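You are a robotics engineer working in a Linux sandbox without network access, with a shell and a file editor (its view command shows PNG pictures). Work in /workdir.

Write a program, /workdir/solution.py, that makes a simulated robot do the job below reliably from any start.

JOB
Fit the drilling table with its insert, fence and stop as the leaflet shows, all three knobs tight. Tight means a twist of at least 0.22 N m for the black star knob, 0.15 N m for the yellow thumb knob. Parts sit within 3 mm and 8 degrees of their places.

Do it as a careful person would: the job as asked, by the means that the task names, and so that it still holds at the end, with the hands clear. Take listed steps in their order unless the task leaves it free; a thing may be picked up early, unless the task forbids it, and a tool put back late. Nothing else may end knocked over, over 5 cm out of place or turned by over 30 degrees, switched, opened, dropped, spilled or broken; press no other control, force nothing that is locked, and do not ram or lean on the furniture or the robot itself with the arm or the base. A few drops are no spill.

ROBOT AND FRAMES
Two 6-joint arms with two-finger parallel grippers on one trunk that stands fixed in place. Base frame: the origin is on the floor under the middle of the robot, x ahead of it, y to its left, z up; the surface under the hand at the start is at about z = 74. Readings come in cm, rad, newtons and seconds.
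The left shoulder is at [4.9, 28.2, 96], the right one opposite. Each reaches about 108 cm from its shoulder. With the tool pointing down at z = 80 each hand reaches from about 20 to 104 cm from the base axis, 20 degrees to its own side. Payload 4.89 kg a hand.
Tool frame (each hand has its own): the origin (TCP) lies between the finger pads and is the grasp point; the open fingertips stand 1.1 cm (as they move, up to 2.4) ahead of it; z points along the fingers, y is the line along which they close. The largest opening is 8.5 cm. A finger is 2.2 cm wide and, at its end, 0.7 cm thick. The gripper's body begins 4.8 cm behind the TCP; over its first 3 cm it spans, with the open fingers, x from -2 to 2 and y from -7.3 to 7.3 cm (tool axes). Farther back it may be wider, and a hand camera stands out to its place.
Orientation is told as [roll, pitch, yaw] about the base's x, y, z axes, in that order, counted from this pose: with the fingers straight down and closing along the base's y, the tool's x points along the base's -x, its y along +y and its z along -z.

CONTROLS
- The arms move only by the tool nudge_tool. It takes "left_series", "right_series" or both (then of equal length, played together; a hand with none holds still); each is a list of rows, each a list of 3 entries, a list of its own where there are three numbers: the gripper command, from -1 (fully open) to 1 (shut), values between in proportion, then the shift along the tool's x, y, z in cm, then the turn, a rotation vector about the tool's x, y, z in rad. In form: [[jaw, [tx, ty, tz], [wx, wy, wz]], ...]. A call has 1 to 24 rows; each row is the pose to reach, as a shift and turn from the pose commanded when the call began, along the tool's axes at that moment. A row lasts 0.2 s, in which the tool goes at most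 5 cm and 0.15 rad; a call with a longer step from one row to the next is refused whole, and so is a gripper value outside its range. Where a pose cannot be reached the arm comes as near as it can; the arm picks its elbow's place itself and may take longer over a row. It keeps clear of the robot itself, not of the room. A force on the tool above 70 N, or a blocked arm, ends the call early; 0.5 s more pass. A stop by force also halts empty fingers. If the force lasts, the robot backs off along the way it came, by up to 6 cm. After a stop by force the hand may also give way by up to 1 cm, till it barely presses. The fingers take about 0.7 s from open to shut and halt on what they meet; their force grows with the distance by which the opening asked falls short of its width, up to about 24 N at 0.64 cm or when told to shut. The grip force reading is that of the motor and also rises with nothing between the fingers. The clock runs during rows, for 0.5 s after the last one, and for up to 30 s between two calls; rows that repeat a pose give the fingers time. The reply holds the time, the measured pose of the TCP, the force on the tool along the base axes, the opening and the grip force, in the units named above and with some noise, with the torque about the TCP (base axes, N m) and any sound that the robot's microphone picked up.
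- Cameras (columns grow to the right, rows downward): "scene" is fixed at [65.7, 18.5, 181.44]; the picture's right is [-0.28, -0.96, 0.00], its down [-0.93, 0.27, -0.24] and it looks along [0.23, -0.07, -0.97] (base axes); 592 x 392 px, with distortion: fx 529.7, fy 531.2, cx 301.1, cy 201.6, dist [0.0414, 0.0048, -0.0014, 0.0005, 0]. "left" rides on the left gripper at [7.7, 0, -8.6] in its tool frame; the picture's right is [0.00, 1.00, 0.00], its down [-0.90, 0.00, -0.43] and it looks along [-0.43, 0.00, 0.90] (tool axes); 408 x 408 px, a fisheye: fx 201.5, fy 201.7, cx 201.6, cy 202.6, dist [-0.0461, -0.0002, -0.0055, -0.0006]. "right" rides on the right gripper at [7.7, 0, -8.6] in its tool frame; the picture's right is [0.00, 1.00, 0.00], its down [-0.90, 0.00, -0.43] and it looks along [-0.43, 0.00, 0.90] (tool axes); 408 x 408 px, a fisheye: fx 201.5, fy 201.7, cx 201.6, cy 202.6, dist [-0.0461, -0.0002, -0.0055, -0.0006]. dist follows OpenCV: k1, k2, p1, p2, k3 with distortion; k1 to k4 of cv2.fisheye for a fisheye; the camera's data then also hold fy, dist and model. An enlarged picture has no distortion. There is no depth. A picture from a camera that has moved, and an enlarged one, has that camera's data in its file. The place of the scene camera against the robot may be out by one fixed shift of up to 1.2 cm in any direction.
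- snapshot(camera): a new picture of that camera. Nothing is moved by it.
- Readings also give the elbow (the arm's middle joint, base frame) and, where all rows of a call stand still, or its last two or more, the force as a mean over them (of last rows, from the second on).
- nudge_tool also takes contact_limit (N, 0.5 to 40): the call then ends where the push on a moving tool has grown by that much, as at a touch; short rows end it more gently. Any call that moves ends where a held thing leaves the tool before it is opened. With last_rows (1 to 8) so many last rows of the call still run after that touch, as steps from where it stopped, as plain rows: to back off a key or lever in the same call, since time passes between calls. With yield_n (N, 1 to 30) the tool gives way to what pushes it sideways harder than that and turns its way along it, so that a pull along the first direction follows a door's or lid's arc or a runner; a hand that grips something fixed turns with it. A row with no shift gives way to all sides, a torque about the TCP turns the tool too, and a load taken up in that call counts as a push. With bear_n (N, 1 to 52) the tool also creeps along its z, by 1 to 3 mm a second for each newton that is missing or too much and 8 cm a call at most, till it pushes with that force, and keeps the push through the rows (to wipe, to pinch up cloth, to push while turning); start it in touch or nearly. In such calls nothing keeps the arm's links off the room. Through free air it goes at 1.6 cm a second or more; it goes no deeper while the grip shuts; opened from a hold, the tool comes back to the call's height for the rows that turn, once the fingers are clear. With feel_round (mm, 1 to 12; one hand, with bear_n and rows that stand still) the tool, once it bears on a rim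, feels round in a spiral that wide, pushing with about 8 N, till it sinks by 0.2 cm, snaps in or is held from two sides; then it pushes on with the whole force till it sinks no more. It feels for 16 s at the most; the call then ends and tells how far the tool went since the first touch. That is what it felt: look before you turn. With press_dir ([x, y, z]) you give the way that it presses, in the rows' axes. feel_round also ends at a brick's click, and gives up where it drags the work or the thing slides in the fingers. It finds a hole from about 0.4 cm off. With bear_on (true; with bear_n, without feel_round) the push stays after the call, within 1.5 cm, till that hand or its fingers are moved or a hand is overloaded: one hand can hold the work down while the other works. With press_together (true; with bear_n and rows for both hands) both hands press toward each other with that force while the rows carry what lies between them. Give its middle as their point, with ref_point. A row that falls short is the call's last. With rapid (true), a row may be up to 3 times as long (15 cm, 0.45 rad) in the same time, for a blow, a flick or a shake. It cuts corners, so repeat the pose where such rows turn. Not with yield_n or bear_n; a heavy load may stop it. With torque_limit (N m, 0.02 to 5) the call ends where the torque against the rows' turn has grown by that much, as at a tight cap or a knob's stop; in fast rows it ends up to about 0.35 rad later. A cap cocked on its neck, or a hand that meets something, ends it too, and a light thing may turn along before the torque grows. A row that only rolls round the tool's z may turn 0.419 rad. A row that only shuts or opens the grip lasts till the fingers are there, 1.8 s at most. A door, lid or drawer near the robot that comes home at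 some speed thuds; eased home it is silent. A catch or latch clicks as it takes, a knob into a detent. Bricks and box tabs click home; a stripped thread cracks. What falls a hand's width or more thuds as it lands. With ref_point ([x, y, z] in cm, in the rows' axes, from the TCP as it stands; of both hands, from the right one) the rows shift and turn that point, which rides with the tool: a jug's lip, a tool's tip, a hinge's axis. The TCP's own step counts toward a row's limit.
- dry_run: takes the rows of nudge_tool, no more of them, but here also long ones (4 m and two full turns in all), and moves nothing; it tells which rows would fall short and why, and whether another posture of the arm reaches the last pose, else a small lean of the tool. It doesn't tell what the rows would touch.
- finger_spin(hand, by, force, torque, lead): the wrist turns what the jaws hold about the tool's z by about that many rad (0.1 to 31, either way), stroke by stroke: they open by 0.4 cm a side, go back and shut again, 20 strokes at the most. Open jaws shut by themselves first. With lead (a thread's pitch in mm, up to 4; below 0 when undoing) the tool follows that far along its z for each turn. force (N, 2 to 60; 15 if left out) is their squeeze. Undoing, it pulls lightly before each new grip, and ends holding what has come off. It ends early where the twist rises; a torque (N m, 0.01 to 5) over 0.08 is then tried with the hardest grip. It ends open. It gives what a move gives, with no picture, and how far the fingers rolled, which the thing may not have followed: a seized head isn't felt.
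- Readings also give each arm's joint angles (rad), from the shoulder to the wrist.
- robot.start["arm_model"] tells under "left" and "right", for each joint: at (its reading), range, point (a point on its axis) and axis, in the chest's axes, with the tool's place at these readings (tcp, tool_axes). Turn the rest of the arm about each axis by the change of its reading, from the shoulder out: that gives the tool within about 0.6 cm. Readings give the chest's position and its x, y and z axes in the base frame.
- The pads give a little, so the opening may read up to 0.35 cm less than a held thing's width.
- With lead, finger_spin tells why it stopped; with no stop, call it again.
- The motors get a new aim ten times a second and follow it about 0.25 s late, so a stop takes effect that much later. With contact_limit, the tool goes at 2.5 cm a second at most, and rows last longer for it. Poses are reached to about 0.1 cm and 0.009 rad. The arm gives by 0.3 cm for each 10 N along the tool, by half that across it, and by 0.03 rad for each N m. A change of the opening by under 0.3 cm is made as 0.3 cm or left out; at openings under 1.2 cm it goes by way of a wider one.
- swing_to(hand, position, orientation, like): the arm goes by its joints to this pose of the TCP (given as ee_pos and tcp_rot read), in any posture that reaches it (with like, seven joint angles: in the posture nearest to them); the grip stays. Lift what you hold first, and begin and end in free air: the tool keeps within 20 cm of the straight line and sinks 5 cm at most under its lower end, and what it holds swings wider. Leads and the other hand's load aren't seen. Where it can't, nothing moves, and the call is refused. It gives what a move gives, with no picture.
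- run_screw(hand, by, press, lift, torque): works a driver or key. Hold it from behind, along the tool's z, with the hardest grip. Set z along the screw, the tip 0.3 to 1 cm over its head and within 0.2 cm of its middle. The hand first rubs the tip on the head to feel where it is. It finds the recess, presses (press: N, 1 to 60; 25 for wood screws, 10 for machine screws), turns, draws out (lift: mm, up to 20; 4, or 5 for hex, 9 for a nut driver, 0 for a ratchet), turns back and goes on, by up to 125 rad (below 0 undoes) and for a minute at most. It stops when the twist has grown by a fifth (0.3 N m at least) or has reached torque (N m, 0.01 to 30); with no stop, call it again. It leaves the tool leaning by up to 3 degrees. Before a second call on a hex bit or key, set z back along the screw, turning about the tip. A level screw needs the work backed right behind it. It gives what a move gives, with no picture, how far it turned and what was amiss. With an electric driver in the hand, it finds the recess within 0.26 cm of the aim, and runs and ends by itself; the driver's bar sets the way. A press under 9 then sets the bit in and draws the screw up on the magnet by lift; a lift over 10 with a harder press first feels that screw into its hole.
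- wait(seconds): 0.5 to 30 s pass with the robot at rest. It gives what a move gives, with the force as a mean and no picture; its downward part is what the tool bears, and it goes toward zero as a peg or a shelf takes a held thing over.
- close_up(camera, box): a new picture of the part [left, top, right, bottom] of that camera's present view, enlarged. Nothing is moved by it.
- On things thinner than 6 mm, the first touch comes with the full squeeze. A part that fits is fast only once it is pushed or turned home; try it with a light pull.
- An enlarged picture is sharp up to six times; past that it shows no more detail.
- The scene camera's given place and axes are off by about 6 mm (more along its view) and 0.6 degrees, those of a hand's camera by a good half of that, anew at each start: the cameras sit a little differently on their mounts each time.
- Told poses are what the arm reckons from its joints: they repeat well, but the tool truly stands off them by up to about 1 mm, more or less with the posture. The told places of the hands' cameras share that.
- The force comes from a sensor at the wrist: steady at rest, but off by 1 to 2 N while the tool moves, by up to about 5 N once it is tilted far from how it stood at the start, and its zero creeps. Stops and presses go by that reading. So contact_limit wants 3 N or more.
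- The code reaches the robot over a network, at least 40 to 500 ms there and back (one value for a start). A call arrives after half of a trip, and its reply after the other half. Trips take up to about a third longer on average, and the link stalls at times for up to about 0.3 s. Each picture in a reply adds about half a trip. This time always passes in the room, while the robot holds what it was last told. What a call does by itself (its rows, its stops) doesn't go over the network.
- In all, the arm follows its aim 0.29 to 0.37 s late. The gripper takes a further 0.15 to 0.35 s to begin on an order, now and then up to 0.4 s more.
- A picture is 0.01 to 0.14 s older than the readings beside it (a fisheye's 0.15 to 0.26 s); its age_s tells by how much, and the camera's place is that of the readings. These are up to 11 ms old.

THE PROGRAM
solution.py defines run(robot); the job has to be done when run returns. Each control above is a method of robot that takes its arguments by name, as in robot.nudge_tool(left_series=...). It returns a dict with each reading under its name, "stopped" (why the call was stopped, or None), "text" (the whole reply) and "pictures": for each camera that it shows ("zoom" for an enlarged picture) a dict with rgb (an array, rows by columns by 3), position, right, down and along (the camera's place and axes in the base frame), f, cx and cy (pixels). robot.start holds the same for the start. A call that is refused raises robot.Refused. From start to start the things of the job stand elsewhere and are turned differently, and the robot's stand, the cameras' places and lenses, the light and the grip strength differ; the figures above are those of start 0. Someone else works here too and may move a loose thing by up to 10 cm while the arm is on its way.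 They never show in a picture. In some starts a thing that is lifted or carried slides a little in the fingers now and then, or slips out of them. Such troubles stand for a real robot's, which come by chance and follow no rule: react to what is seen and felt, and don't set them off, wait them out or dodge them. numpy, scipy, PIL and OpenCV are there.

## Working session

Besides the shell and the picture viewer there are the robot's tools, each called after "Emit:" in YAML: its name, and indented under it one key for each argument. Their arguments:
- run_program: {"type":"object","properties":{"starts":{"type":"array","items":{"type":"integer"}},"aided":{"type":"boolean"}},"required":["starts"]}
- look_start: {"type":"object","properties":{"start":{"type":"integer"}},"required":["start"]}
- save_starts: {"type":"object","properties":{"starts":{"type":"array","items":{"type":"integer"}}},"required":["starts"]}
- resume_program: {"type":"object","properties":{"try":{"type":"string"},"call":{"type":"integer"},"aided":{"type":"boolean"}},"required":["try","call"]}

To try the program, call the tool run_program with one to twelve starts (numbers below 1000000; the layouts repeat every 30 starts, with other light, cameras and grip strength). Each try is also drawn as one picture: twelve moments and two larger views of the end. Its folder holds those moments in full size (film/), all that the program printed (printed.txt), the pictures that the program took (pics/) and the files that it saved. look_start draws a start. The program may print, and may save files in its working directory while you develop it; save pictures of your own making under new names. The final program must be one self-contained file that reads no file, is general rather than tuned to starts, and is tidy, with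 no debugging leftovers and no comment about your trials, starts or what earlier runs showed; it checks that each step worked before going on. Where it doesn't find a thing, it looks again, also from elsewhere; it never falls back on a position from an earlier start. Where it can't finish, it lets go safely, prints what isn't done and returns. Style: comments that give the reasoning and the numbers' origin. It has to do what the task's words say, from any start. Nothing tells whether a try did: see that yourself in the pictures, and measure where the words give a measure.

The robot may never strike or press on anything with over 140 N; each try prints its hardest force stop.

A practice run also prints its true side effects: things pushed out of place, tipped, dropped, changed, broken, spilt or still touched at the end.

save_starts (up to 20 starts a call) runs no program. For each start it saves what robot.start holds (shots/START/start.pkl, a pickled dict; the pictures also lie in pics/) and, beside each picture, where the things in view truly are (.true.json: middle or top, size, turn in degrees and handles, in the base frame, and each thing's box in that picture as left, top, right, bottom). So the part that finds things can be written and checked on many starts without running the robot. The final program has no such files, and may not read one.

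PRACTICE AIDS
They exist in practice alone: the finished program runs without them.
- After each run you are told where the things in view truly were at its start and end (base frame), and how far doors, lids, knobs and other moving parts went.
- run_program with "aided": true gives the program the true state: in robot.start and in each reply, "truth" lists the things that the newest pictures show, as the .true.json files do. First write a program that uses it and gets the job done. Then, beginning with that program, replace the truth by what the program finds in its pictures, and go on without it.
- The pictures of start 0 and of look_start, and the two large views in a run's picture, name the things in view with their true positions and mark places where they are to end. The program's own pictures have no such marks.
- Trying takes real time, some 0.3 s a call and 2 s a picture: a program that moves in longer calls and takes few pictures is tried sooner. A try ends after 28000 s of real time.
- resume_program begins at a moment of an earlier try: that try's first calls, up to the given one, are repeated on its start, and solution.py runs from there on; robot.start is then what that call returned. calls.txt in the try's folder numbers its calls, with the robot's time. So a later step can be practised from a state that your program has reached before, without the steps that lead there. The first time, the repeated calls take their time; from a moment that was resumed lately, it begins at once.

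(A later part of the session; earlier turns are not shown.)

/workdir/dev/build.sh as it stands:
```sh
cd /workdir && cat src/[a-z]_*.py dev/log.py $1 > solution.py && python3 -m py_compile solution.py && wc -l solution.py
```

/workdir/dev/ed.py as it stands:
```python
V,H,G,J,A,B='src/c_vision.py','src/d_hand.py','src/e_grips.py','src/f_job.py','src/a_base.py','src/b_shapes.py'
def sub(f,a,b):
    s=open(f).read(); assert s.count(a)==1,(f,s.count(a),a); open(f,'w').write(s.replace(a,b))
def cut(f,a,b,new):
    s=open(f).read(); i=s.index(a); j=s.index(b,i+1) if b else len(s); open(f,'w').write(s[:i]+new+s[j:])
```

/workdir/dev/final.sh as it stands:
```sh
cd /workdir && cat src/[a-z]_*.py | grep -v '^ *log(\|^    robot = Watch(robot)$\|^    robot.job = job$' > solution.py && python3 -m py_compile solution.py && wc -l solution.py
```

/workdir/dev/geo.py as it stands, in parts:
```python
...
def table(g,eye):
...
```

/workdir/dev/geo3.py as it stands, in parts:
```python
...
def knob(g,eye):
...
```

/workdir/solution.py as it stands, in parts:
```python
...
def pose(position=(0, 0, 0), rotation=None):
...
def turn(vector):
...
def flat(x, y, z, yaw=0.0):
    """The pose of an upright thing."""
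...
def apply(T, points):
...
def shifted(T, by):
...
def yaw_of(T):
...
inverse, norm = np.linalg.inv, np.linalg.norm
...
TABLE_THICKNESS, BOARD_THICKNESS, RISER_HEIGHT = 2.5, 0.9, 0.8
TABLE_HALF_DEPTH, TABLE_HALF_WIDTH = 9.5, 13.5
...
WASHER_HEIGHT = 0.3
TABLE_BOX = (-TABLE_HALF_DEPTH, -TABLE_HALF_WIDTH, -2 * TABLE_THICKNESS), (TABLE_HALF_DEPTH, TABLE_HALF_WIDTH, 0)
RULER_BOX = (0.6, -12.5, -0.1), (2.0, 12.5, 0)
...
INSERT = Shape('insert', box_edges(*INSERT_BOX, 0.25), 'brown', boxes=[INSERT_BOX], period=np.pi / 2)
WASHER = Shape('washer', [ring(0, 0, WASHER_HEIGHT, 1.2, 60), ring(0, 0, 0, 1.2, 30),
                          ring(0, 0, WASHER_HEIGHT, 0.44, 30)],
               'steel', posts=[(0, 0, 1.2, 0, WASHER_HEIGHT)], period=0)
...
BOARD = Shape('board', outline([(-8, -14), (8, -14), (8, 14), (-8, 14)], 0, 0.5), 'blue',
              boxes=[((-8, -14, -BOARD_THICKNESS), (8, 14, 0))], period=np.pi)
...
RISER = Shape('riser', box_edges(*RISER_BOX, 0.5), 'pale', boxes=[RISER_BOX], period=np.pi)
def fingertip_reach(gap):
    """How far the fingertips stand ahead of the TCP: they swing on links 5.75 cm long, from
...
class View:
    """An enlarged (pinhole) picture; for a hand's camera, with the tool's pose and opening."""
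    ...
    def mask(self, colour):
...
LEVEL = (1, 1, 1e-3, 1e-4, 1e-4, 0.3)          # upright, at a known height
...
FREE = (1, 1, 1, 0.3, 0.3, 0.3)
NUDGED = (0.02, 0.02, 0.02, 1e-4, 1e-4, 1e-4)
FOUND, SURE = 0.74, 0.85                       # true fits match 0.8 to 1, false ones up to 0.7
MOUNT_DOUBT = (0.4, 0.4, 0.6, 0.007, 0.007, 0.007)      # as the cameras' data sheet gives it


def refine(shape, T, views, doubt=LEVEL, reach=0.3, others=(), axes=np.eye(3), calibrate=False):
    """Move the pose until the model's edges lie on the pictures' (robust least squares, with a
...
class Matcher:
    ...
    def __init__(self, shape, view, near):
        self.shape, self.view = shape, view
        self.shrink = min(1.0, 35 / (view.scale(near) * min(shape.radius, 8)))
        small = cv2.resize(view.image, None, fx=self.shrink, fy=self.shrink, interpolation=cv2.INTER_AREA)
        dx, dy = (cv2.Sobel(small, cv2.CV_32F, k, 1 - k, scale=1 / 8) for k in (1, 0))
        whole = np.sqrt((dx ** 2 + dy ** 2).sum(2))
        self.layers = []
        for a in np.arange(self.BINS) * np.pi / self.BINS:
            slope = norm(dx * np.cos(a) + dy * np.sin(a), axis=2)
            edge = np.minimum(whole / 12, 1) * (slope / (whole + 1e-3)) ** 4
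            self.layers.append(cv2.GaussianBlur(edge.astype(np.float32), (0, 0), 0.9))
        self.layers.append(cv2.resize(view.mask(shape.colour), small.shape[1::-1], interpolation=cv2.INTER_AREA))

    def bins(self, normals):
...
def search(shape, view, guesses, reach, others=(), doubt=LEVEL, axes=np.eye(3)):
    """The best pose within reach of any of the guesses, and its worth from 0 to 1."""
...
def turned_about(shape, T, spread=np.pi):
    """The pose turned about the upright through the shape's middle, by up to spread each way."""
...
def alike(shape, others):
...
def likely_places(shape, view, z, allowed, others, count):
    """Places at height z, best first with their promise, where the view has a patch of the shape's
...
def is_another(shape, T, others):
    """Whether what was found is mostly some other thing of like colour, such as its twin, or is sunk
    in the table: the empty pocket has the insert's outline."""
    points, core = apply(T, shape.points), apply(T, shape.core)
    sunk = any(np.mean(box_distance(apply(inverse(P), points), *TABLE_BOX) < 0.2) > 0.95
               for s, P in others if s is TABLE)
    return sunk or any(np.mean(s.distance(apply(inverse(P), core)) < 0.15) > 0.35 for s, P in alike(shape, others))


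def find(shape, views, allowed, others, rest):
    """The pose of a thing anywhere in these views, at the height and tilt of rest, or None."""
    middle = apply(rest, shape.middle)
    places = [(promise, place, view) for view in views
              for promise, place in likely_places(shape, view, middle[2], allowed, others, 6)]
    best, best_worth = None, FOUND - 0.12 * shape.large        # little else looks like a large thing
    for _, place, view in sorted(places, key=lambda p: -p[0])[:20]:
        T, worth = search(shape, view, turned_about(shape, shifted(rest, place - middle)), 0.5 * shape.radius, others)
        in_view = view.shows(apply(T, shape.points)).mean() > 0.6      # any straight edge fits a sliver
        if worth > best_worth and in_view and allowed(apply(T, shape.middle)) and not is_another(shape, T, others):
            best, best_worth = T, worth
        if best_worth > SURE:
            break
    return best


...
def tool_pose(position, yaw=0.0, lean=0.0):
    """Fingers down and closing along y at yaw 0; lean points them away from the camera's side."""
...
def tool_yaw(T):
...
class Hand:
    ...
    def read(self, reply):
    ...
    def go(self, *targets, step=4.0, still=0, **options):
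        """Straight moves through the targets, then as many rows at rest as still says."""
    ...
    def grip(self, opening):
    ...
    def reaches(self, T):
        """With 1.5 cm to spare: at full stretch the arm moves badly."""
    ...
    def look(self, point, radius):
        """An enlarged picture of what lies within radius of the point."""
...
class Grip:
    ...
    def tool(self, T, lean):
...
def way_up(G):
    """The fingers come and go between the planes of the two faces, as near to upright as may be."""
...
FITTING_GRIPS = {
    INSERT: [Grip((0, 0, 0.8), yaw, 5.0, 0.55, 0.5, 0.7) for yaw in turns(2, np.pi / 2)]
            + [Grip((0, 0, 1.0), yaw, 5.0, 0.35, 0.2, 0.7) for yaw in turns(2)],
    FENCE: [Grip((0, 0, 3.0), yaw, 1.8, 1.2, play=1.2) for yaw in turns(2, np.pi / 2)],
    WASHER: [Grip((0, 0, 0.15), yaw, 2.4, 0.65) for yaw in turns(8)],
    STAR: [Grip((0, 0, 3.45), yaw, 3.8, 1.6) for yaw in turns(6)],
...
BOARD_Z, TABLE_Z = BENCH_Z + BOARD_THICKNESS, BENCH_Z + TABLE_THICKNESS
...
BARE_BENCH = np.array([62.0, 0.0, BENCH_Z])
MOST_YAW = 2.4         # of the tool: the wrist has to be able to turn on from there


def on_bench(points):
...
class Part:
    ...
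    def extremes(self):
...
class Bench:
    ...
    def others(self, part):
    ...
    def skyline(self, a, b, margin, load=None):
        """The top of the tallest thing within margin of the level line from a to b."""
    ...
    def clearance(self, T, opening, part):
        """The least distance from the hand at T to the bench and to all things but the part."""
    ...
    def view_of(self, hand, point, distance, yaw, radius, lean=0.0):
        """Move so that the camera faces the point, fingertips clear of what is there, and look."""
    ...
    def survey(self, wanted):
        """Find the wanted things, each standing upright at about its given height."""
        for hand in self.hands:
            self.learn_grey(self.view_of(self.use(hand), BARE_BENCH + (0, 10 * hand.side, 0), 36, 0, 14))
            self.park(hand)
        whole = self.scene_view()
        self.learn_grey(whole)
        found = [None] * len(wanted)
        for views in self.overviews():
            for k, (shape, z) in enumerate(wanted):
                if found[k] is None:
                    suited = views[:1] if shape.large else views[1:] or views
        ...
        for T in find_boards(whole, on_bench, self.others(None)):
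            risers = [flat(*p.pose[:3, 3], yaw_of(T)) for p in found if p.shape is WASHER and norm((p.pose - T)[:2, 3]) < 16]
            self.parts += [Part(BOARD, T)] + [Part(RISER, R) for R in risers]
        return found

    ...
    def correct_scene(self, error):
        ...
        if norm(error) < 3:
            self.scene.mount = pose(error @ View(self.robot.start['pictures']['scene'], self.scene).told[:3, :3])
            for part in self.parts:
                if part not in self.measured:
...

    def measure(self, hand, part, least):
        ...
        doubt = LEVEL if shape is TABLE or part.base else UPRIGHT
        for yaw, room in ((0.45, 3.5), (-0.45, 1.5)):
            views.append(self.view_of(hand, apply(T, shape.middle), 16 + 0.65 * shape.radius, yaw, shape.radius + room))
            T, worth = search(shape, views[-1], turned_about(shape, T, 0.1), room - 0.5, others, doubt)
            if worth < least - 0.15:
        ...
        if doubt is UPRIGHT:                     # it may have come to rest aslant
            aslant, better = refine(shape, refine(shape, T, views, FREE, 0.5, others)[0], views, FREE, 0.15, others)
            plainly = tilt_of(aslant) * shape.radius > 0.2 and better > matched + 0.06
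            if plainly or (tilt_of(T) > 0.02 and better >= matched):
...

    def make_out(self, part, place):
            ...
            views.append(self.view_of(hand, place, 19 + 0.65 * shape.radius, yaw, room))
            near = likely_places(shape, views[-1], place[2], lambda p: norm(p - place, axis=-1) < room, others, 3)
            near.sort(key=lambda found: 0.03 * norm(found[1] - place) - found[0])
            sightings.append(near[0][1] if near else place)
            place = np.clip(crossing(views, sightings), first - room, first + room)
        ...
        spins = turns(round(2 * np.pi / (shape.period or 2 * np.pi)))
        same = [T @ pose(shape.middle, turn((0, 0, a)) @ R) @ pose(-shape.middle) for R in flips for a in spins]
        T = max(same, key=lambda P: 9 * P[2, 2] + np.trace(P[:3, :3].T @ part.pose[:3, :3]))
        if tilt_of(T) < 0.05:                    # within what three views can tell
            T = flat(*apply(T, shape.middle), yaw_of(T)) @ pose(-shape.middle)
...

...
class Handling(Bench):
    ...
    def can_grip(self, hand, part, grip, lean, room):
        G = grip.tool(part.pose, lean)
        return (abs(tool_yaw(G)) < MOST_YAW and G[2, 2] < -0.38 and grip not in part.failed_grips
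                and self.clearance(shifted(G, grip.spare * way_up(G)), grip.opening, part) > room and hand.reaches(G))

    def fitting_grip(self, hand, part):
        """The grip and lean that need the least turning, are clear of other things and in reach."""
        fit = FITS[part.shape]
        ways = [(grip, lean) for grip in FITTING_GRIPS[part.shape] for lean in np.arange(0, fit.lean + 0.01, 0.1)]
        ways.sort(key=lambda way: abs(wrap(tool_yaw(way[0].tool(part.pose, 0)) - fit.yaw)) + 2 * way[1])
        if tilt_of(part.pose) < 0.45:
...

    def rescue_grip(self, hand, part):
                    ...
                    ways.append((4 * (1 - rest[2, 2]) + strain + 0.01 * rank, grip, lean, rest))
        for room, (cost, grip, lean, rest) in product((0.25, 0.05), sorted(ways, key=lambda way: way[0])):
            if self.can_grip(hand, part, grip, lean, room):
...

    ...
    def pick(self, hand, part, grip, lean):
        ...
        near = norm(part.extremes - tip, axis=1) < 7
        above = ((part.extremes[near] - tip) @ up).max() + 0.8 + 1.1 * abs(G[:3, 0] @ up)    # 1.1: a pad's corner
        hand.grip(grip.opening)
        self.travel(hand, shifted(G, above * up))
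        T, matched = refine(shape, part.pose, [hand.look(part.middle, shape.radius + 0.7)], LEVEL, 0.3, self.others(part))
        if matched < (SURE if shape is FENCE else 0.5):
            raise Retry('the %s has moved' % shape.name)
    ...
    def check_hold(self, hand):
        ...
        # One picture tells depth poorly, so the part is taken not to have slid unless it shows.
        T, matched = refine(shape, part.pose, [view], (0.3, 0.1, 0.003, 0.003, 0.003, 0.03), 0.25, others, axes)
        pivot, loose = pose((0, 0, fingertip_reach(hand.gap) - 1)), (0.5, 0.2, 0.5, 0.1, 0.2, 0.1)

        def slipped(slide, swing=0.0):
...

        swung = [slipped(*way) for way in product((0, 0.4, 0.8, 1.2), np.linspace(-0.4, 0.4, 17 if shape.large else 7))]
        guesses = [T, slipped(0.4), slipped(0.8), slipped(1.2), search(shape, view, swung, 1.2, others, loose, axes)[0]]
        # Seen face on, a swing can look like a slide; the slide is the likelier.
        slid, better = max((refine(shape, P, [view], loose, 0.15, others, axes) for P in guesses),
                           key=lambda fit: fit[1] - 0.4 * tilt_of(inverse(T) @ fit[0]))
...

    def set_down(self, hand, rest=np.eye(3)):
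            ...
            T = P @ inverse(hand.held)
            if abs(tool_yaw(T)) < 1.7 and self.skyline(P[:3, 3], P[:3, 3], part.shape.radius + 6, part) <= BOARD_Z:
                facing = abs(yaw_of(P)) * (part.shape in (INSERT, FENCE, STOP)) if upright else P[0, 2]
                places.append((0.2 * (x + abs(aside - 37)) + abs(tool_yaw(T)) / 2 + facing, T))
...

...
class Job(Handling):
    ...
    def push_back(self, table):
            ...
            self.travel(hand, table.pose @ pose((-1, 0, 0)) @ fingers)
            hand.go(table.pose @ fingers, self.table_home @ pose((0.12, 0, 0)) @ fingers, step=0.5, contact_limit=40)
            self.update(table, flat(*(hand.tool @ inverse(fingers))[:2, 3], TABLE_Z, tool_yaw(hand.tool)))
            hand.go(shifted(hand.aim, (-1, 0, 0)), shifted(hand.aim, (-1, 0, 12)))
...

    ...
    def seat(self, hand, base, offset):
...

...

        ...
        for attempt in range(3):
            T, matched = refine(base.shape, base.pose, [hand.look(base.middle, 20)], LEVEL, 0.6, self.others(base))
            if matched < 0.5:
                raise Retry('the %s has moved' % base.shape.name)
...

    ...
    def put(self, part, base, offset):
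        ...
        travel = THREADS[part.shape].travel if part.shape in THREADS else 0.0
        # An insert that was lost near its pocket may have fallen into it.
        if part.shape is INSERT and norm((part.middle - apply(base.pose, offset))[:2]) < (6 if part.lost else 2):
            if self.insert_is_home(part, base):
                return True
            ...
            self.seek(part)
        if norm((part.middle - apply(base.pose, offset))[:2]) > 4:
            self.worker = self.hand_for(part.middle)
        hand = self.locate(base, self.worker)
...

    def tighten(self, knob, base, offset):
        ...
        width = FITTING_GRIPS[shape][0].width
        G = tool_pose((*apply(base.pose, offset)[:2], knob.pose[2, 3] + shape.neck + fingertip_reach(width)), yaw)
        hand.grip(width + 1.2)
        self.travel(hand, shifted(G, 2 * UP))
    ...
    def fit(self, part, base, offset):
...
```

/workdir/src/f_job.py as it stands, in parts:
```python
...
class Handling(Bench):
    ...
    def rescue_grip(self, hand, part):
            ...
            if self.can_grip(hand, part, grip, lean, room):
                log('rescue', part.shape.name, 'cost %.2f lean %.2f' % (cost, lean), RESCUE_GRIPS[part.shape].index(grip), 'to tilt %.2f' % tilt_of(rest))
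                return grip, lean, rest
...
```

```bash
cd /workdir && cat > /tmp/e.py <<'EOF'
exec(open('dev/ed.py').read())
sub(B,"TABLE_BOX = (-TABLE_HALF_DEPTH, -TABLE_HALF_WIDTH, -2 * TABLE_THICKNESS), (TABLE_HALF_DEPTH, TABLE_HALF_WIDTH, 0)",
"TABLE_BOX = ((-TABLE_HALF_DEPTH, -TABLE_HALF_WIDTH, -2 * TABLE_THICKNESS),\n             (TABLE_HALF_DEPTH, TABLE_HALF_WIDTH, 0))")
sub(V,"""        self.layers.append(cv2.resize(view.mask(shape.colour), small.shape[1::-1], interpolation=cv2.INTER_AREA))
""","""        mask = view.mask(shape.colour)           # a layer for each direction of edge, and one for colour
        self.layers.append(cv2.resize(mask, small.shape[1::-1], interpolation=cv2.INTER_AREA))
""")
sub(V,"""    return sunk or any(np.mean(s.distance(apply(inverse(P), core)) < 0.15) > 0.35 for s, P in alike(shape, others))
""","""    return sunk or any(np.mean(s.distance(apply(inverse(P), core)) < 0.15) > 0.35
                       for s, P in alike(shape, others))
""")
sub(V,"""        T, worth = search(shape, view, turned_about(shape, shifted(rest, place - middle)), 0.5 * shape.radius, others)
""","""        guesses = turned_about(shape, shifted(rest, place - middle))
        T, worth = search(shape, view, guesses, 0.5 * shape.radius, others)
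""")
sub(V,"""        if worth > best_worth and in_view and allowed(apply(T, shape.middle)) and not is_another(shape, T, others):
""","""        possible = allowed(apply(T, shape.middle)) and not is_another(shape, T, others)
        if worth > best_worth and in_view and possible:
""")
sub(J,"""            risers = [flat(*p.pose[:3, 3], yaw_of(T)) for p in found if p.shape is WASHER and norm((p.pose - T)[:2, 3]) < 16]
            self.parts += [Part(BOARD, T)] + [Part(RISER, R) for R in risers]
""","""            washers = [p for p in found if p.shape is WASHER and norm((p.pose - T)[:2, 3]) < BOARD.radius]
            self.parts += [Part(BOARD, T)] + [Part(RISER, flat(*p.pose[:3, 3], yaw_of(T))) for p in washers]
""")
sub(J,"""            self.scene.mount = pose(error @ View(self.robot.start['pictures']['scene'], self.scene).told[:3, :3])
""","""            axes = View(self.robot.start['pictures']['scene'], self.scene).told[:3, :3]
            self.scene.mount = pose(error @ axes)
""")
sub(J,"""        for yaw, room in ((0.45, 3.5), (-0.45, 1.5)):
            views.append(self.view_of(hand, apply(T, shape.middle), 16 + 0.65 * shape.radius, yaw, shape.radius + room))
""","""        distance = 16 + 0.65 * shape.radius      # as near as the fingers allow, with all of it in view
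        for yaw, room in ((0.45, 3.5), (-0.45, 1.5)):
            views.append(self.view_of(hand, apply(T, shape.middle), distance, yaw, shape.radius + room))
""")
sub(J,"""            aslant, better = refine(shape, refine(shape, T, views, FREE, 0.5, others)[0], views, FREE, 0.15, others)
""","""            aslant = T
            for reach in (0.5, 0.15):
                aslant, better = refine(shape, aslant, views, FREE, reach, others)
""")
sub(J,"""            near = likely_places(shape, views[-1], place[2], lambda p: norm(p - place, axis=-1) < room, others, 3)
""","""            near = likely_places(shape, views[-1], place[2], lambda p: norm(p - place, axis=-1) < room,
                                 others, 3)
""")
sub(J,"""        same = [T @ pose(shape.middle, turn((0, 0, a)) @ R) @ pose(-shape.middle) for R in flips for a in spins]
""","""        same = [T @ pose(shape.middle, turn((0, 0, a)) @ R) @ pose(-shape.middle)
                for R, a in product(flips, spins)]
""")
sub(J,"""        G = grip.tool(part.pose, lean)
        return (abs(tool_yaw(G)) < MOST_YAW and G[2, 2] < -0.38 and grip not in part.failed_grips
                and self.clearance(shifted(G, grip.spare * way_up(G)), grip.opening, part) > room and hand.reaches(G))
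""","""        G = grip.tool(part.pose, lean)
        return (abs(tool_yaw(G)) < MOST_YAW and -G[2, 2] > np.cos(MOST_TILT) and grip not in part.failed_grips
                and self.clearance(shifted(G, grip.spare * way_up(G)), grip.opening, part) > room
                and hand.reaches(G))
""")
sub(J,"""MOST_YAW = 2.4         # of the tool: the wrist has to be able to turn on from there
""","""MOST_YAW = 2.4         # of the tool: the wrist has to be able to turn on from there
MOST_TILT = 1.18       # of the tool: beyond this the wrist comes down to the bench
""")
sub(J,"""        ways = [(grip, lean) for grip in FITTING_GRIPS[part.shape] for lean in np.arange(0, fit.lean + 0.01, 0.1)]
""","""        ways = list(product(FITTING_GRIPS[part.shape], np.arange(0, fit.lean + 0.01, 0.1)))
""")
sub(J,"""        for room, (cost, grip, lean, rest) in product(""","""        for room, (_, grip, lean, rest) in product(""")
sub(J,"""'cost %.2f lean %.2f' % (cost, lean)""","""'cost %.2f lean %.2f' % (_, lean)""")
sub(J,"""        above = ((part.extremes[near] - tip) @ up).max() + 0.8 + 1.1 * abs(G[:3, 0] @ up)    # 1.1: a pad's corner
""","""        # The last look is from where the pads' corners, 1.1 cm off their middle, clear the part by 0.8 cm.
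        above = ((part.extremes[near] - tip) @ up).max() + 0.8 + 1.1 * abs(G[:3, 0] @ up)
""")
sub(J,"""        T, matched = refine(shape, part.pose, [hand.look(part.middle, shape.radius + 0.7)], LEVEL, 0.3, self.others(part))
""","""        view = hand.look(part.middle, shape.radius + 0.7)
        T, matched = refine(shape, part.pose, [view], LEVEL, 0.3, self.others(part))
""")
sub(J,"""        T, matched = refine(shape, part.pose, [view], (0.3, 0.1, 0.003, 0.003, 0.003, 0.03), 0.25, others, axes)
        pivot, loose = pose((0, 0, fingertip_reach(hand.gap) - 1)), (0.5, 0.2, 0.5, 0.1, 0.2, 0.1)
""","""        T, matched = refine(shape, part.pose, [view], GRIPPED, 0.25, others, axes)
        pivot = pose((0, 0, fingertip_reach(hand.gap) - 1))
""")
sub(V,"""NUDGED = (0.02, 0.02, 0.02, 1e-4, 1e-4, 1e-4)
""","""NUDGED = (0.02, 0.02, 0.02, 1e-4, 1e-4, 1e-4)
GRIPPED = (0.3, 0.1, 0.003, 0.003, 0.003, 0.03)         # these two along the tool's axes
SLIPPED = (0.5, 0.2, 0.5, 0.1, 0.2, 0.1)
""")
sub(J,"""        swung = [slipped(*way) for way in product((0, 0.4, 0.8, 1.2), np.linspace(-0.4, 0.4, 17 if shape.large else 7))]
        guesses = [T, slipped(0.4), slipped(0.8), slipped(1.2), search(shape, view, swung, 1.2, others, loose, axes)[0]]
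""","""        slides, swings = (0, 0.4, 0.8, 1.2), np.linspace(-0.4, 0.4, 17 if shape.large else 7)
        swung = [slipped(*way) for way in product(slides, swings)]
        guesses = [T, *map(slipped, slides[1:]), search(shape, view, swung, 1.2, others, SLIPPED, axes)[0]]
""")
sub(J,"refine(shape, P, [view], loose, 0.15, others, axes)","refine(shape, P, [view], SLIPPED, 0.15, others, axes)")
sub(J,"""            if abs(tool_yaw(T)) < 1.7 and self.skyline(P[:3, 3], P[:3, 3], part.shape.radius + 6, part) <= BOARD_Z:
""","""            free = self.skyline(P[:3, 3], P[:3, 3], part.shape.radius + 6, part) <= BOARD_Z
            if free and abs(tool_yaw(T)) < 1.7:
""")
sub(J,"""            hand.go(table.pose @ fingers, self.table_home @ pose((0.12, 0, 0)) @ fingers, step=0.5, contact_limit=40)
""","""            beyond = self.table_home @ pose((0.12, 0, 0))        # by what the arm gives under the push
            hand.go(table.pose @ fingers, beyond @ fingers, step=0.5, contact_limit=40)
""")
sub(J,"""            T, matched = refine(base.shape, base.pose, [hand.look(base.middle, 20)], LEVEL, 0.6, self.others(base))
""","""            view = hand.look(base.middle, 20)
            T, matched = refine(base.shape, base.pose, [view], LEVEL, 0.6, self.others(base))
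""")
sub(J,"""        # An insert that was lost near its pocket may have fallen into it.
        if part.shape is INSERT and norm((part.middle - apply(base.pose, offset))[:2]) < (6 if part.lost else 2):
""","""
        def distance():
            return norm((part.middle - apply(base.pose, offset))[:2])

        # An insert that was lost near its pocket may have fallen into it.
        if part.shape is INSERT and distance() < (6 if part.lost else 2):
""")
sub(J,"""        if norm((part.middle - apply(base.pose, offset))[:2]) > 4:
""","""        if distance() > 4:                       # else the hand that brought it there carries on
""")
sub(J,"""        G = tool_pose((*apply(base.pose, offset)[:2], knob.pose[2, 3] + shape.neck + fingertip_reach(width)), yaw)
""","""        height = knob.pose[2, 3] + shape.neck + fingertip_reach(width)
        G = tool_pose((*apply(base.pose, offset)[:2], height), yaw)
""")
EOF
python3 /tmp/e.py; sh dev/final.sh; awk 'length>110' solution.py; sed -n '/^# -* job/,$p' solution.py
```

```text
1601 solution.py
# -------------------------------------------------------------------------------------- job

BOARD_Z, TABLE_Z = BENCH_Z + BOARD_THICKNESS, BENCH_Z + TABLE_THICKNESS
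WORK_X = 65.0          # with the table's middle here, either hand reaches every stud upright
BENCH_Y = 8.0          # about the middle of the bench, which is 120 cm wide
HIGHEST_Z = TABLE_Z + PIN_HEIGHT + 2.5                 # of a part's middle
BARE_BENCH = np.array([62.0, 0.0, BENCH_Z])
MOST_YAW = 2.4         # of the tool: the wrist has to be able to turn on from there
MOST_TILT = 1.18       # of the tool: beyond this the wrist comes down to the bench


def on_bench(points):
    """The part of the bench between its front edge and the leaflet that the arms can get to."""
    return (points[..., 0] > 49.5) & (points[..., 0] < 106) & (abs(points[..., 1] - BENCH_Y) < 56)


class Part:
    def __init__(self, shape, T):
        self.shape, self.pose = shape, T
        self.base = None         # what it is fitted to, and moves with
        self.lost = False
        self.failed_grips = []   # where it lies now

    @property
    def middle(self):
        return apply(self.pose, self.shape.middle)

    @property
    def extremes(self):
        return apply(self.pose, self.shape.extremes)


class Bench:
    """Knows where everything is, finds it again, and moves the hands about without touching it."""

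    def __init__(self, robot):
        self.robot, self.scene, self.parts = robot, Camera('scene'), []
        self.left, self.right = self.hands = Hand(robot, 'left'), Hand(robot, 'right')
        self.measured = {}       # which hand has measured a part since anything was last touched

    def others(self, part):
        return [(p.shape, p.pose) for p in self.parts if p is not part and not p.lost]

    def update(self, part, T):
        for p in self.parts:
            if p.base is part:
                self.update(p, T @ inverse(part.pose) @ p.pose)
        part.pose = T

    # ---------------------------------------------------------------------------- moving

    def skyline(self, a, b, margin, load=None):
        """The top of the tallest thing within margin of the level line from a to b."""
        points = np.vstack([p.extremes for p in self.parts if p is not load] + [(*a[:2], BOARD_Z)])
        offsets, way = points[:, :2] - a[:2], (b - a)[:2]
        share = np.clip(offsets @ way / (way @ way + 1e-6), 0, 1)
        return points[norm(offsets - share[:, None] * way, axis=1) < margin, 2].max()

    def clearance(self, T, opening, part):
        """The least distance from the hand at T to the bench and to all things but the part."""
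        boxes, points = gripper_boxes(opening), apply(T, gripper_points(opening))
        gaps = [points[:, 2].min() - BENCH_Z]
        for shape, P in self.others(part):
            if gaps[0] > 0 and norm((P - T)[:3, 3]) < shape.radius + 30:
                local = apply(inverse(T) @ P, shape.extremes)
                gaps.append(shape.distance(apply(inverse(P), points)).min())
                gaps += [box_distance(local, *box).min() for box in boxes]
        return min(gaps)

    def room_round(self, points, part):
        """The least distance from the points to things, other than the part, that stand above their foot."""
        points = points[points[:, 2] > points[:, 2].min() + 0.15]
        return min(shape.distance(apply(inverse(P), points)).min() for shape, P in self.others(part)
                   if apply(P, shape.extremes)[:, 2].max() > points[:, 2].min())

    def travel(self, hand, T):
        """Across and down to T, rising as the way demands: hand and load stay 1.5 cm clear of
        everything known, and no higher, so that a load has not far to fall."""
        body = gripper_points(hand.opening)
        if hand.load:
            body = np.vstack([body, apply(hand.held, hand.load.shape.extremes)])
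        path = [hand.aim] + between(hand.aim, T, 3.0, 0.11)
        below = max(-(body @ P[2, :3]).min() for P in path)
        lean = max(np.sqrt(1 - min(P[2, 2] ** 2, 1)) for P in path)
        margin = (4 + hand.load.shape.radius if hand.load else 12) + 20 * max(lean - 0.3, 0)
        way, height = [], -np.inf
        for A, B in zip(path, path[1:] + [T]):
            height = max(height, self.skyline(A[:3, 3], B[:3, 3], margin, hand.load) + below + 1.5)
            least = min(hand.aim[2, 3], T[2, 3]) if hand.load else A[2, 3]
            way.append(shifted(A, (max(height, least) - A[2, 3]) * UP))
        way.insert(0, way[0])                    # the arm lags, and would cut the first corner
        if way[-1][2, 3] > T[2, 3] + 0.5:        # down among things, which may have been moved
            arrived = hand.go(*way) and hand.go(T, step=0.5, still=2, contact_limit=7)
        else:
            arrived = hand.go(*way, T, still=2)
        if not arrived:
            raise Retry('the %s hand was stopped on its way' % hand.name)

    def park(self, hand):
        """Beside the robot, out of the other arm's way and the scene camera's view."""
        T = tool_pose((52, 48 * hand.side, 102))
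        if norm((hand.aim - T)[:3, 3]) > 1:
            hand.go(shifted(hand.aim, max(0, 94 - hand.aim[2, 3]) * UP), T)

    def use(self, hand):
        self.park(self.right if hand is self.left else self.left)
        return hand

    def hand_for(self, point):
        return self.use(self.left if point[1] > 3 else self.right)

    # --------------------------------------------------------------------------- looking

    def learn_grey(self, view):
        """The camera's tint, from the bare front part of the bench."""
        grid = BARE_BENCH + [(x, y, 0) for x in range(-10, 11, 2) for y in range(-30, 31, 2)]
        view.camera.grey = np.median(view.tint_at(grid), axis=0)

    def scene_view(self, corner=(0, 0), share=1.0):
        size = np.array(self.robot.start['pictures']['scene']['rgb'].shape[1::-1])
        box = np.r_[corner * size, np.add(corner, share) * size].astype(int).tolist()
        return View(self.robot.close_up(camera='scene', box=box)['pictures']['zoom'], self.scene)

    def overviews(self, first=None):
        """Sets of views of the whole bench: the scene camera's, whole and in overlapping tiles
        enlarged 2.4 times; then, for as long as more are wanted, the hands' from place to place."""
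        for hand in self.hands:
            self.park(hand)
        corners = product((0, 0.29, 0.58), repeat=2)
        yield [self.scene_view()] + [self.scene_view(corner, 0.42) for corner in corners]
        points = [np.array([x, y, BOARD_Z]) for y in (42, 12, -18, -40) for x in (90, 64)]
        if first is not None:
            yield [self.view_of(self.hand_for(first), first, 30, yaw, 16) for yaw in (0.8, -0.8)]
            points.sort(key=lambda point: norm(point - first))
        for point in points:
            yield [self.view_of(self.hand_for(point), point, 36, 0, 24)]

    def view_of(self, hand, point, distance, yaw, radius, lean=0.0):
        """Move so that the camera faces the point, fingertips clear of what is there, and look."""
        for more in (0, 0.15, 0.3, 0.45):
            T = hand.viewpoint(point, distance, yaw, lean + more)
            short = self.skyline(T[:3, 3], T[:3, 3], 8) + 4.0 - T[2, 3]
            T = hand.viewpoint(point, distance + 1.3 * max(short, 0), yaw, lean + more)
            if hand.reaches(T):
                break
        self.travel(hand, T)
        return hand.look(point, radius)

    def survey(self, wanted):
        """Find the wanted things, each standing upright at about its given height."""
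        for hand in self.hands:
            self.learn_grey(self.view_of(self.use(hand), BARE_BENCH + (0, 10 * hand.side, 0), 36, 0, 14))
            self.park(hand)
        whole = self.scene_view()
        self.learn_grey(whole)
        found = [None] * len(wanted)
        for views in self.overviews():
            for k, (shape, z) in enumerate(wanted):
                if found[k] is None:
                    suited = views[:1] if shape.large else views[1:] or views
                    T = find(shape, suited, on_bench, self.others(None), flat(0, 0, z))
                    if T is not None:
                        found[k] = Part(shape, T)
                        self.parts.append(found[k])
            if all(found):
                break
        else:
            raise Failed('the %s was not found' % wanted[found.index(None)][0].name)
        for T in find_boards(whole, on_bench, self.others(None)):
            washers = [p for p in found if p.shape is WASHER and norm((p.pose - T)[:2, 3]) < BOARD.radius]
            self.parts += [Part(BOARD, T)] + [Part(RISER, flat(*p.pose[:3, 3], yaw_of(T))) for p in washers]
        return found

    def calibrate(self, hand, table):
        """Find how the hand's camera sits: the table must come out the same from every side."""
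        self.use(hand).grip(OPEN)
        if table.lost:
            self.seek(table)
        middle, others = apply(table.pose, (-1, 0, 0)), self.others(table)
        views = [self.view_of(hand, middle, 25, yaw, 17, lean)
                 for yaw, lean in ((-1.5, 0), (-0.7, 0.3), (0, 0), (0.7, -0.3), (1.5, 0))]
        hand.camera.mount = np.eye(4)
        T = search(TABLE, views[2], turned_about(TABLE, table.pose, 0.07), 3, others)[0]
        for reach in (1.0, 0.5, 0.2):
            T, matched = refine(TABLE, T, views, LEVEL, reach, others, calibrate=True)
        if matched < 0.85:
            hand.camera.mount, table.lost = np.eye(4), True
            raise Retry('the table does not look the same from all sides')
        self.update(table, T)
        self.measured[table] = hand

    def correct_scene(self, error):
        """The scene camera is out by up to 2.5 cm, and by much the same everywhere: move it, and all
        that only it has placed. A larger error means that the table was moved instead."""
        if norm(error) < 3:
            axes = View(self.robot.start['pictures']['scene'], self.scene).told[:3, :3]
            self.scene.mount = pose(error @ axes)
            for part in self.parts:
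                if part not in self.measured:
                    part.pose = shifted(part.pose, error)

    def measure(self, hand, part, least):
        """Look at a part from two sides; returns whether at least that share of its edges is there."""
        shape, others, views, T = part.shape, self.others(part), [], part.pose
        doubt = LEVEL if shape is TABLE or part.base else UPRIGHT
        distance = 16 + 0.65 * shape.radius      # as near as the fingers allow, with all of it in view
        for yaw, room in ((0.45, 3.5), (-0.45, 1.5)):
            views.append(self.view_of(hand, apply(T, shape.middle), distance, yaw, shape.radius + room))
            T, worth = search(shape, views[-1], turned_about(shape, T, 0.1), room - 0.5, others, doubt)
            if worth < least - 0.15:
                return False
        for reach in (0.5, 0.15):
            T, matched = refine(shape, T, views, doubt, reach, others)
        if doubt is UPRIGHT:                     # it may have come to rest aslant
            aslant = T
            for reach in (0.5, 0.15):
                aslant, better = refine(shape, aslant, views, FREE, reach, others)
            plainly = tilt_of(aslant) * shape.radius > 0.2 and better > matched + 0.06
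            if plainly or (tilt_of(T) > 0.02 and better >= matched):
                T = aslant
        # The arm's told pose is out by up to 0.1 cm, so each view may have the part that much aside.
        matched = np.mean([refine(shape, T, [view], NUDGED, 0.15, others)[1] for view in views])
        if matched > least:
            self.update(part, T)
            self.measured[part] = hand
        return matched > least

    def make_out(self, part, place):
        """Look at a place from three sides for the part, any way up; returns its worth and pose."""
        shape, others, hand, first = part.shape, self.others(part), self.hand_for(place), place
        views, sightings, room = [], [], shape.radius + 4.5
        for yaw in (0, 0.9, -0.9):               # its height is not known until the sight lines cross
            views.append(self.view_of(hand, place, 19 + 0.65 * shape.radius, yaw, room))
            near = likely_places(shape, views[-1], place[2], lambda p: norm(p - place, axis=-1) < room,
                                 others, 3)
            near.sort(key=lambda found: 0.03 * norm(found[1] - place) - found[0])
            sightings.append(near[0][1] if near else place)
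            place = np.clip(crossing(views, sightings), first - room, first + room)
            place[2] = np.clip(crossing(views, sightings)[2], BENCH_Z + 0.5 * shape.middle[2], HIGHEST_Z)
        T, worth = find_tumbled(shape, views, place, others)
        # Of the poses that look the same, keep the one nearest to how the part stood.
        flips = [np.eye(3)] + [turn((np.pi, 0, 0))] * (shape in (INSERT, WASHER))
        spins = turns(round(2 * np.pi / (shape.period or 2 * np.pi)))
        same = [T @ pose(shape.middle, turn((0, 0, a)) @ R) @ pose(-shape.middle)
                for R, a in product(flips, spins)]
        T = max(same, key=lambda P: 9 * P[2, 2] + np.trace(P[:3, :3].T @ part.pose[:3, :3]))
        if tilt_of(T) < 0.05:                    # within what three views can tell
            T = flat(*apply(T, shape.middle), yaw_of(T)) @ pose(-shape.middle)
        return worth, T

    def seek_table(self, table):
        """The table stays flat, so it is found as it was at first. What is fitted has gone with it."""
        loose = [(p.shape, p.pose) for p in self.parts if p is not table and not p.base and not p.lost]
        poses = (find(TABLE, views[:1], on_bench, loose, flat(0, 0, TABLE_Z)) for views in self.overviews())
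        return next((T for T in poses if T is not None), None)

    def seek_part(self, part):
        """In each overview, the three likeliest new places are looked at closely. A doubtful find
        counts only once the part's last place has been seen too."""
        shape, last, tried = part.shape, np.r_[part.middle[:2], TABLE_Z], []
        best, best_worth = None, 0.55
        for number, views in enumerate(self.overviews(last)):
            places = [found for view in views
                      for found in likely_places(shape, view, TABLE_Z, on_bench, self.others(part), 4)]
            places.sort(key=lambda found: 0.005 * norm(found[1] - last) - found[0])
            enough = len(tried) + 3
            for promise, place in places:
                fresh = all(norm(place - p) > 2 for p in tried)
                if fresh and promise > 0.2 and len(tried) < enough and best_worth <= SURE:
                    tried.append(place)
                    worth, T = self.make_out(part, place)
                    if worth > best_worth:
                        best, best_worth = T, worth
            if best_worth > (0.7 if number else SURE):
                break
< truncated lines 277-419 >
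... slides, swings = (0, 0.4, 0.8, 1.2), np.linspace(-0.4, 0.4, 17 if shape.large else 7)
        swung = [slipped(*way) for way in product(slides, swings)]
        guesses = [T, *map(slipped, slides[1:]), search(shape, view, swung, 1.2, others, SLIPPED, axes)[0]]
        # Seen face on, a swing can look like a slide; the slide is the likelier.
        slid, better = max((refine(shape, P, [view], SLIPPED, 0.15, others, axes) for P in guesses),
                           key=lambda fit: fit[1] - 0.4 * tilt_of(inverse(T) @ fit[0]))
        change = inverse(T) @ slid
        noticeable = norm(change[:3, 3]) > 0.2 or tilt_of(change) > max(0.03, 0.15 / shape.radius)
        if better > matched + (-0.02 if noticeable else 0.1):
            T, matched = slid, better
        hand.held, part.pose = inverse(hand.tool) @ T, T
        if matched < 0.45:
            hand.held = before
            hand.play([hand.aim] * 2)            # tells whether it is still there at all
            raise Retry('the %s is not seen well in the fingers' % shape.name)

    def set_down(self, hand, rest=np.eye(3)):
        """Put the load on a free bit of the bench, turned by rest from upright, and let go."""
        part, places, upright = hand.load, [], rest[2, 2] > 0.99
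        height = BENCH_Z - (part.shape.extremes @ rest[2]).min()
        # Near the robot and well beside the table, a hand can lean any way to take the part again.
        for x, aside, yaw in product((60, 68), (38, 32, 44, 26), np.arange(-3, 3.1, 0.5)):
            P = flat(x, BENCH_Y + hand.side * aside, height, yaw) @ pose(rotation=rest)
            T = P @ inverse(hand.held)
            free = self.skyline(P[:3, 3], P[:3, 3], part.shape.radius + 6, part) <= BOARD_Z
            if free and abs(tool_yaw(T)) < 1.7:
                facing = abs(yaw_of(P)) * (part.shape in (INSERT, FENCE, STOP)) if upright else P[0, 2]
                places.append((0.2 * (x + abs(aside - 37)) + abs(tool_yaw(T)) / 2 + facing, T))
        # If need be the fingertips touch down first, and the part falls the last centimetre.
        for room, (_, T) in product((0.9, 0.2), sorted(places, key=lambda place: place[0])):
            if self.clearance(shifted(T, 1.5 * UP), hand.gap + 1.5, part) > room and hand.reaches(T):
                break
        else:
            raise Retry('there is no room to put the %s down' % part.shape.name)
        resting = T @ hand.held
        self.travel(hand, shifted(T, 1.5 * UP))
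        self.check_hold(hand)
        hand.go(shifted(resting @ inverse(hand.held), 0.8 * UP))
        hand.feel_to(shifted(resting @ inverse(hand.held), -0.8 * UP))
        hand.release(1.5)
        part.pose = resting
        hand.go(hand.aim @ pose((0, 0, -3)), step=1.0)
        hand.rise(5)

    def let_go(self):
        """After a mishap: put down what is held, and get the hands up and away from things."""
        self.measured.clear()
        for hand in self.hands:
            try:
                if hand.load:
                    self.set_down(hand)
            except (Retry, self.robot.Refused) as reason:
                print('While putting it down:', reason)
            if hand.load:                        # then on whatever is below
                hand.load.lost, hand.load = True, None
                hand.feel_to(shifted(hand.aim, (BENCH_Z - hand.aim[2, 3]) * UP))
            if hand.aim[2, 3] < 90:
                hand.release(0.8)
                hand.rise(max(90 - hand.aim[2, 3], 3))


class Job(Handling):
    """The steps of the leaflet."""

    def draw_near(self, table):
        """Two fingers spread in the pocket pull on its front wall, either side of the notch. The
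        table leaves along its own axis, so that it brushes neither board beside it."""
        hand = self.locate(table, self.left)
        if table.pose[0, 3] > WORK_X + 3:
            self.measured.clear()
            hand.grip(2.0)
            G = table.pose @ tool_pose((POCKET_X - 1.2, 0, fingertip_reach(2.0) - 1.1))
            self.travel(hand, shifted(G, 1.6 * UP))
            hand.feel_to(G)
            if hand.tool[2, 3] > G[2, 3] + 0.7:
                raise Retry('the fingers missed the pocket')
            pull = (WORK_X - table.pose[0, 3]) * table.pose[:3, 0]
            hand.go(shifted(hand.aim, pull - 0.4 * table.pose[:3, 0]), shifted(hand.aim, pull), step=1.0)
            hand.rise(4)
            self.update(table, shifted(table.pose, pull))
            self.locate(table, hand)
        if table.pose[0, 3] > WORK_X + 3:
            raise Retry('the table did not come along')

    def push_back(self, table):
        """The open fingers push on the table's front edge, which keeps it from turning."""
        hand = self.locate(table, self.left)
        if (inverse(table.pose) @ self.table_home)[0, 3] > 0.25:
            self.measured.clear()
            hand.grip(OPEN)
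            fingers = tool_pose((-TABLE_HALF_DEPTH - 1.1, 0, fingertip_reach(OPEN) - 1.6))
            self.travel(hand, table.pose @ pose((-1, 0, 0)) @ fingers)
            beyond = self.table_home @ pose((0.12, 0, 0))        # by what the arm gives under the push
            hand.go(table.pose @ fingers, beyond @ fingers, step=0.5, contact_limit=40)
            self.update(table, flat(*(hand.tool @ inverse(fingers))[:2, 3], TABLE_Z, tool_yaw(hand.tool)))
            hand.go(shifted(hand.aim, (-1, 0, 0)), shifted(hand.aim, (-1, 0, 12)))
            self.locate(table, hand)
        if (inverse(table.pose) @ self.table_home)[0, 3] > 1:
            raise Retry('the table is not back in its place')

    def lower(self, hand, fit, left):
        """Go down by the height that is left; returns whether the load got there. If it catches, press
        lightly; then feel round for the hole or, if it is in already, press harder."""
        for effort in range(3):
            if effort == 2 and left() > fit.entry - 0.5:
                hand.press_down(8, feel_round=3)
            elif effort:
                hand.press_down(8 * effort)
            if not effort or fit.slack / 2 < left() < fit.entry - 0.5:
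                hand.feel_to(shifted(hand.aim, (hand.tool[2, 3] - hand.aim[2, 3] - left() - 0.2) * UP))
            if left() > fit.slack:
                self.check_hold(hand)            # it may only have slid down in the fingers
            if left() < fit.slack:
                return True
        return False

    def seat(self, hand, base, offset):
        """Bring the load to offset on base, straight down from just above where the two meet."""
        part = hand.load
        shape, fit, came = part.shape, FITS[part.shape], yaw_of(part.pose)

        def over(height, standoff=0.0):
            goal = base.pose @ pose(np.add(offset, (-standoff, 0, height)))
            if shape in (WASHER, STAR, THUMB):
                askew = wrap(fit.yaw - tool_yaw(goal @ inverse(hand.held)))
            else:
                askew = shape.period * round(wrap(came - yaw_of(goal)) / shape.period)
            return goal @ flat(0, 0, 0, askew) @ inverse(hand.held)

        self.travel(hand, over(fit.entry + 1.5, fit.standoff))
        for attempt in range(3):
            view = hand.look(base.middle, 20)
            T, matched = refine(base.shape, base.pose, [view], LEVEL, 0.6, self.others(base))
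            if matched < 0.5:
                raise Retry('the %s has moved' % base.shape.name)
            if attempt or norm((T - base.pose)[:3, 3]) > 0.2:
                self.update(base, T)
            self.check_hold(hand)
            hand.settle_at(over(fit.entry + 0.4))
            if self.lower(hand, fit, lambda: hand.tool[2, 3] - over(0)[2, 3]):
                hand.release(0.4 if shape is INSERT else 0.8)
                part.pose = over(0) @ hand.held
                hand.rise(fit.entry + 2.5)
                return
            hand.rise(over(fit.entry + 1.5)[2, 3] - hand.aim[2, 3], still=3)
        raise Retry('the %s does not go on' % shape.name)

    def insert_is_home(self, insert, table):
        """An insert in its pocket has no edges of its own to see, so it is pressed home and its height
        is felt, at two opposite corners. 5 N make the arm give by 0.15 cm, which its readings show."""
        hand = self.locate(table, self.left)
        self.measured.clear()
        hand.grip(SHUT)
        for x, y in ((1.2, 1.5), (-1.2, -1.5)):
            G = table.pose @ tool_pose((POCKET_X + x, y, fingertip_reach(0)))
            self.travel(hand, shifted(G, 2 * UP))
            if hand.feel_to(shifted(G, -0.7 * UP)):
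                hand.press_down(6)
            proud = hand.tool[2, 3] - G[2, 3]
            hand.rise(2)
            if abs(proud) > 0.2:
                return False
        insert.pose = table.pose @ flat(POCKET_X, 0, -INSERT_HEIGHT)
        return True

    def in_place(self, part, base, offset, above=0.0):
        """By the job's own measure of 3 mm and 8 degrees; up to above higher will do."""
        T = inverse(base.pose) @ part.pose
        off = T[:3, 3] - offset
        askew = abs(yaw_of(T)) if part.shape in (FENCE, STOP) else 0
        return norm(off[:2]) < 0.3 and -0.3 < off[2] < 0.3 + above and max(tilt_of(T), askew) < np.radians(8)

    def put(self, part, base, offset):
        """One round towards having the part at offset on base; returns whether it is there. A knob
        is there when it stands on its thread."""
        travel = THREADS[part.shape].travel if part.shape in THREADS else 0.0

        def distance():
            return norm((part.middle - apply(base.pose, offset))[:2])

        # An insert that was lost near its pocket may have fallen into it.
        if part.shape is INSERT and distance() < (6 if part.lost else 2):
            if self.insert_is_home(part, base):
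                return True
            part.lost = True
        if part.lost:
            self.seek(part)
        if distance() > 4:                       # else the hand that brought it there carries on
            self.worker = self.hand_for(part.middle)
        hand = self.locate(base, self.worker)
        self.locate(part, hand)
        if self.in_place(part, base, offset, travel):
            return True
        way = self.fitting_grip(hand, part)
        if way:
            self.pick(hand, part, *way)
            self.seat(hand, base, np.add(offset, travel * UP))
        elif way := self.rescue_grip(hand, part):
            self.pick(hand, part, *way[:2])
            self.set_down(hand, way[2])
        else:
            self.drag(hand, part)
        return False

    def tighten(self, knob, base, offset):
        """Run a knob that stands on its thread down and tight; then check its twist and its height."""
        shape, thread, hand = knob.shape, THREADS[knob.shape], self.worker
        self.measured.clear()
        # The pads lie on the head's flats, and end at its underside, clear of the fence's wall.
        yaw = wrap(yaw_of(knob.pose), shape.period)
        width = FITTING_GRIPS[shape][0].width
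        height = knob.pose[2, 3] + shape.neck + fingertip_reach(width)
        G = tool_pose((*apply(base.pose, offset)[:2], height), yaw)
        hand.grip(width + 1.2)
        self.travel(hand, shifted(G, 2 * UP))
        hand.settle_at(shifted(G, 1.8 * UP), 0.04)
        if hand.feel_to(G):
            raise Retry('the fingers met something above the %s' % shape.name)
        for _ in range(5):                       # a call does about 2.7 turns of the 6 that it takes
            hand.spin(thread.torque, thread.pitch)
            if hand.stopped:
                break
        twist = hand.try_twist(0.8 * thread.torque) if hand.stopped else 0.0
        hand.grip(width + 1.5)
        hand.rise(4)
        knob.pose = shifted(knob.pose, (apply(base.pose, offset)[2] - knob.pose[2, 3]) * UP)
        self.locate(base, hand)
        self.locate(knob, hand)
        if twist < 1.15 * thread.tight or not self.in_place(knob, base, offset):
            raise Retry('the %s is not down and tight (%.2f N m)' % (shape.name, twist))

    def fit(self, part, base, offset):
        for _ in range(8):
            if self.put(part, base, offset):
                break
        else:
            raise Failed('the %s could not be fitted' % part.shape.name)
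        if part.shape in THREADS:
            self.tighten(part, base, offset)
        part.base, part.lost = base, False
        part.pose = flat(*part.pose[:2, 3], apply(base.pose, offset)[2], yaw_of(part.pose))

    def attempt(self, step, *arguments):
        for _ in range(6):
            try:
                return step(*arguments)
            except (Retry, self.robot.Refused) as reason:
                print('Trying again:', reason)
                self.let_go()
        raise Failed('trying again did not help')

    def prepare(self):
        """Find everything and bring the table within reach; returns the parts."""
        table, *parts = self.survey(
            [(TABLE, TABLE_Z), (FENCE, BOARD_Z), (STOP, BOARD_Z), (INSERT, BOARD_Z), (THUMB, BOARD_Z)]
            + [(STAR, BOARD_Z)] * 2 + [(WASHER, BOARD_Z + RISER_HEIGHT)] * 2)
        roughly = table.middle
        self.attempt(self.calibrate, self.left, table)
        self.correct_scene(table.middle - roughly)
        self.table_home, self.worker = table.pose, self.left
        self.attempt(self.draw_near, table)
        self.attempt(self.calibrate, self.right, table)
        return table, *parts

    def run(self, to_do):
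        """Work off the list of steps; what is left in it has not been done."""
        table, fence, stop, insert, thumb, star, other_star, washer, other_washer = self.prepare()
        stop_z = FENCE_HEIGHT - TAB_UNDERSIDE
        for part, base, offset in ((insert, table, (POCKET_X, 0, -INSERT_HEIGHT)),
                                   (fence, table, (STUD_X - HOLE_X, 0, 0)),
                                   (washer, table, (STUD_X, STUD_Y, FOOT_HEIGHT)),
                                   (other_washer, table, (STUD_X, -STUD_Y, FOOT_HEIGHT)),
                                   (star, table, (STUD_X, STUD_Y, FOOT_HEIGHT + WASHER_HEIGHT)),
                                   (other_star, table, (STUD_X, -STUD_Y, FOOT_HEIGHT + WASHER_HEIGHT)),
                                   (stop, fence, (0, PIN_Y, stop_z)),
                                   (thumb, fence, (0, PIN_Y, stop_z + STOP_HEIGHT))):
            self.attempt(self.fit, part, base, offset)
            to_do.pop(0)
        self.attempt(self.push_back, table)
        to_do.pop(0)


def run(robot):
    job = Job(robot)
    to_do = ['insert', 'fence', 'left washer', 'right washer', 'left star knob', 'right star knob',
             'stop', 'thumb knob', 'table back in its place']
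    try:
        job.run(to_do)
    except Exception as reason:                  # whatever it is, the hands must end empty and clear
        print('Stopped: %s. Not done: %s.' % (reason, ', '.join(to_do)))
        job.let_go()
    for hand in job.hands:
        job.park(hand)
```

```bash
cd /workdir && sh dev/build.sh
```

```text
1671 solution.py
```

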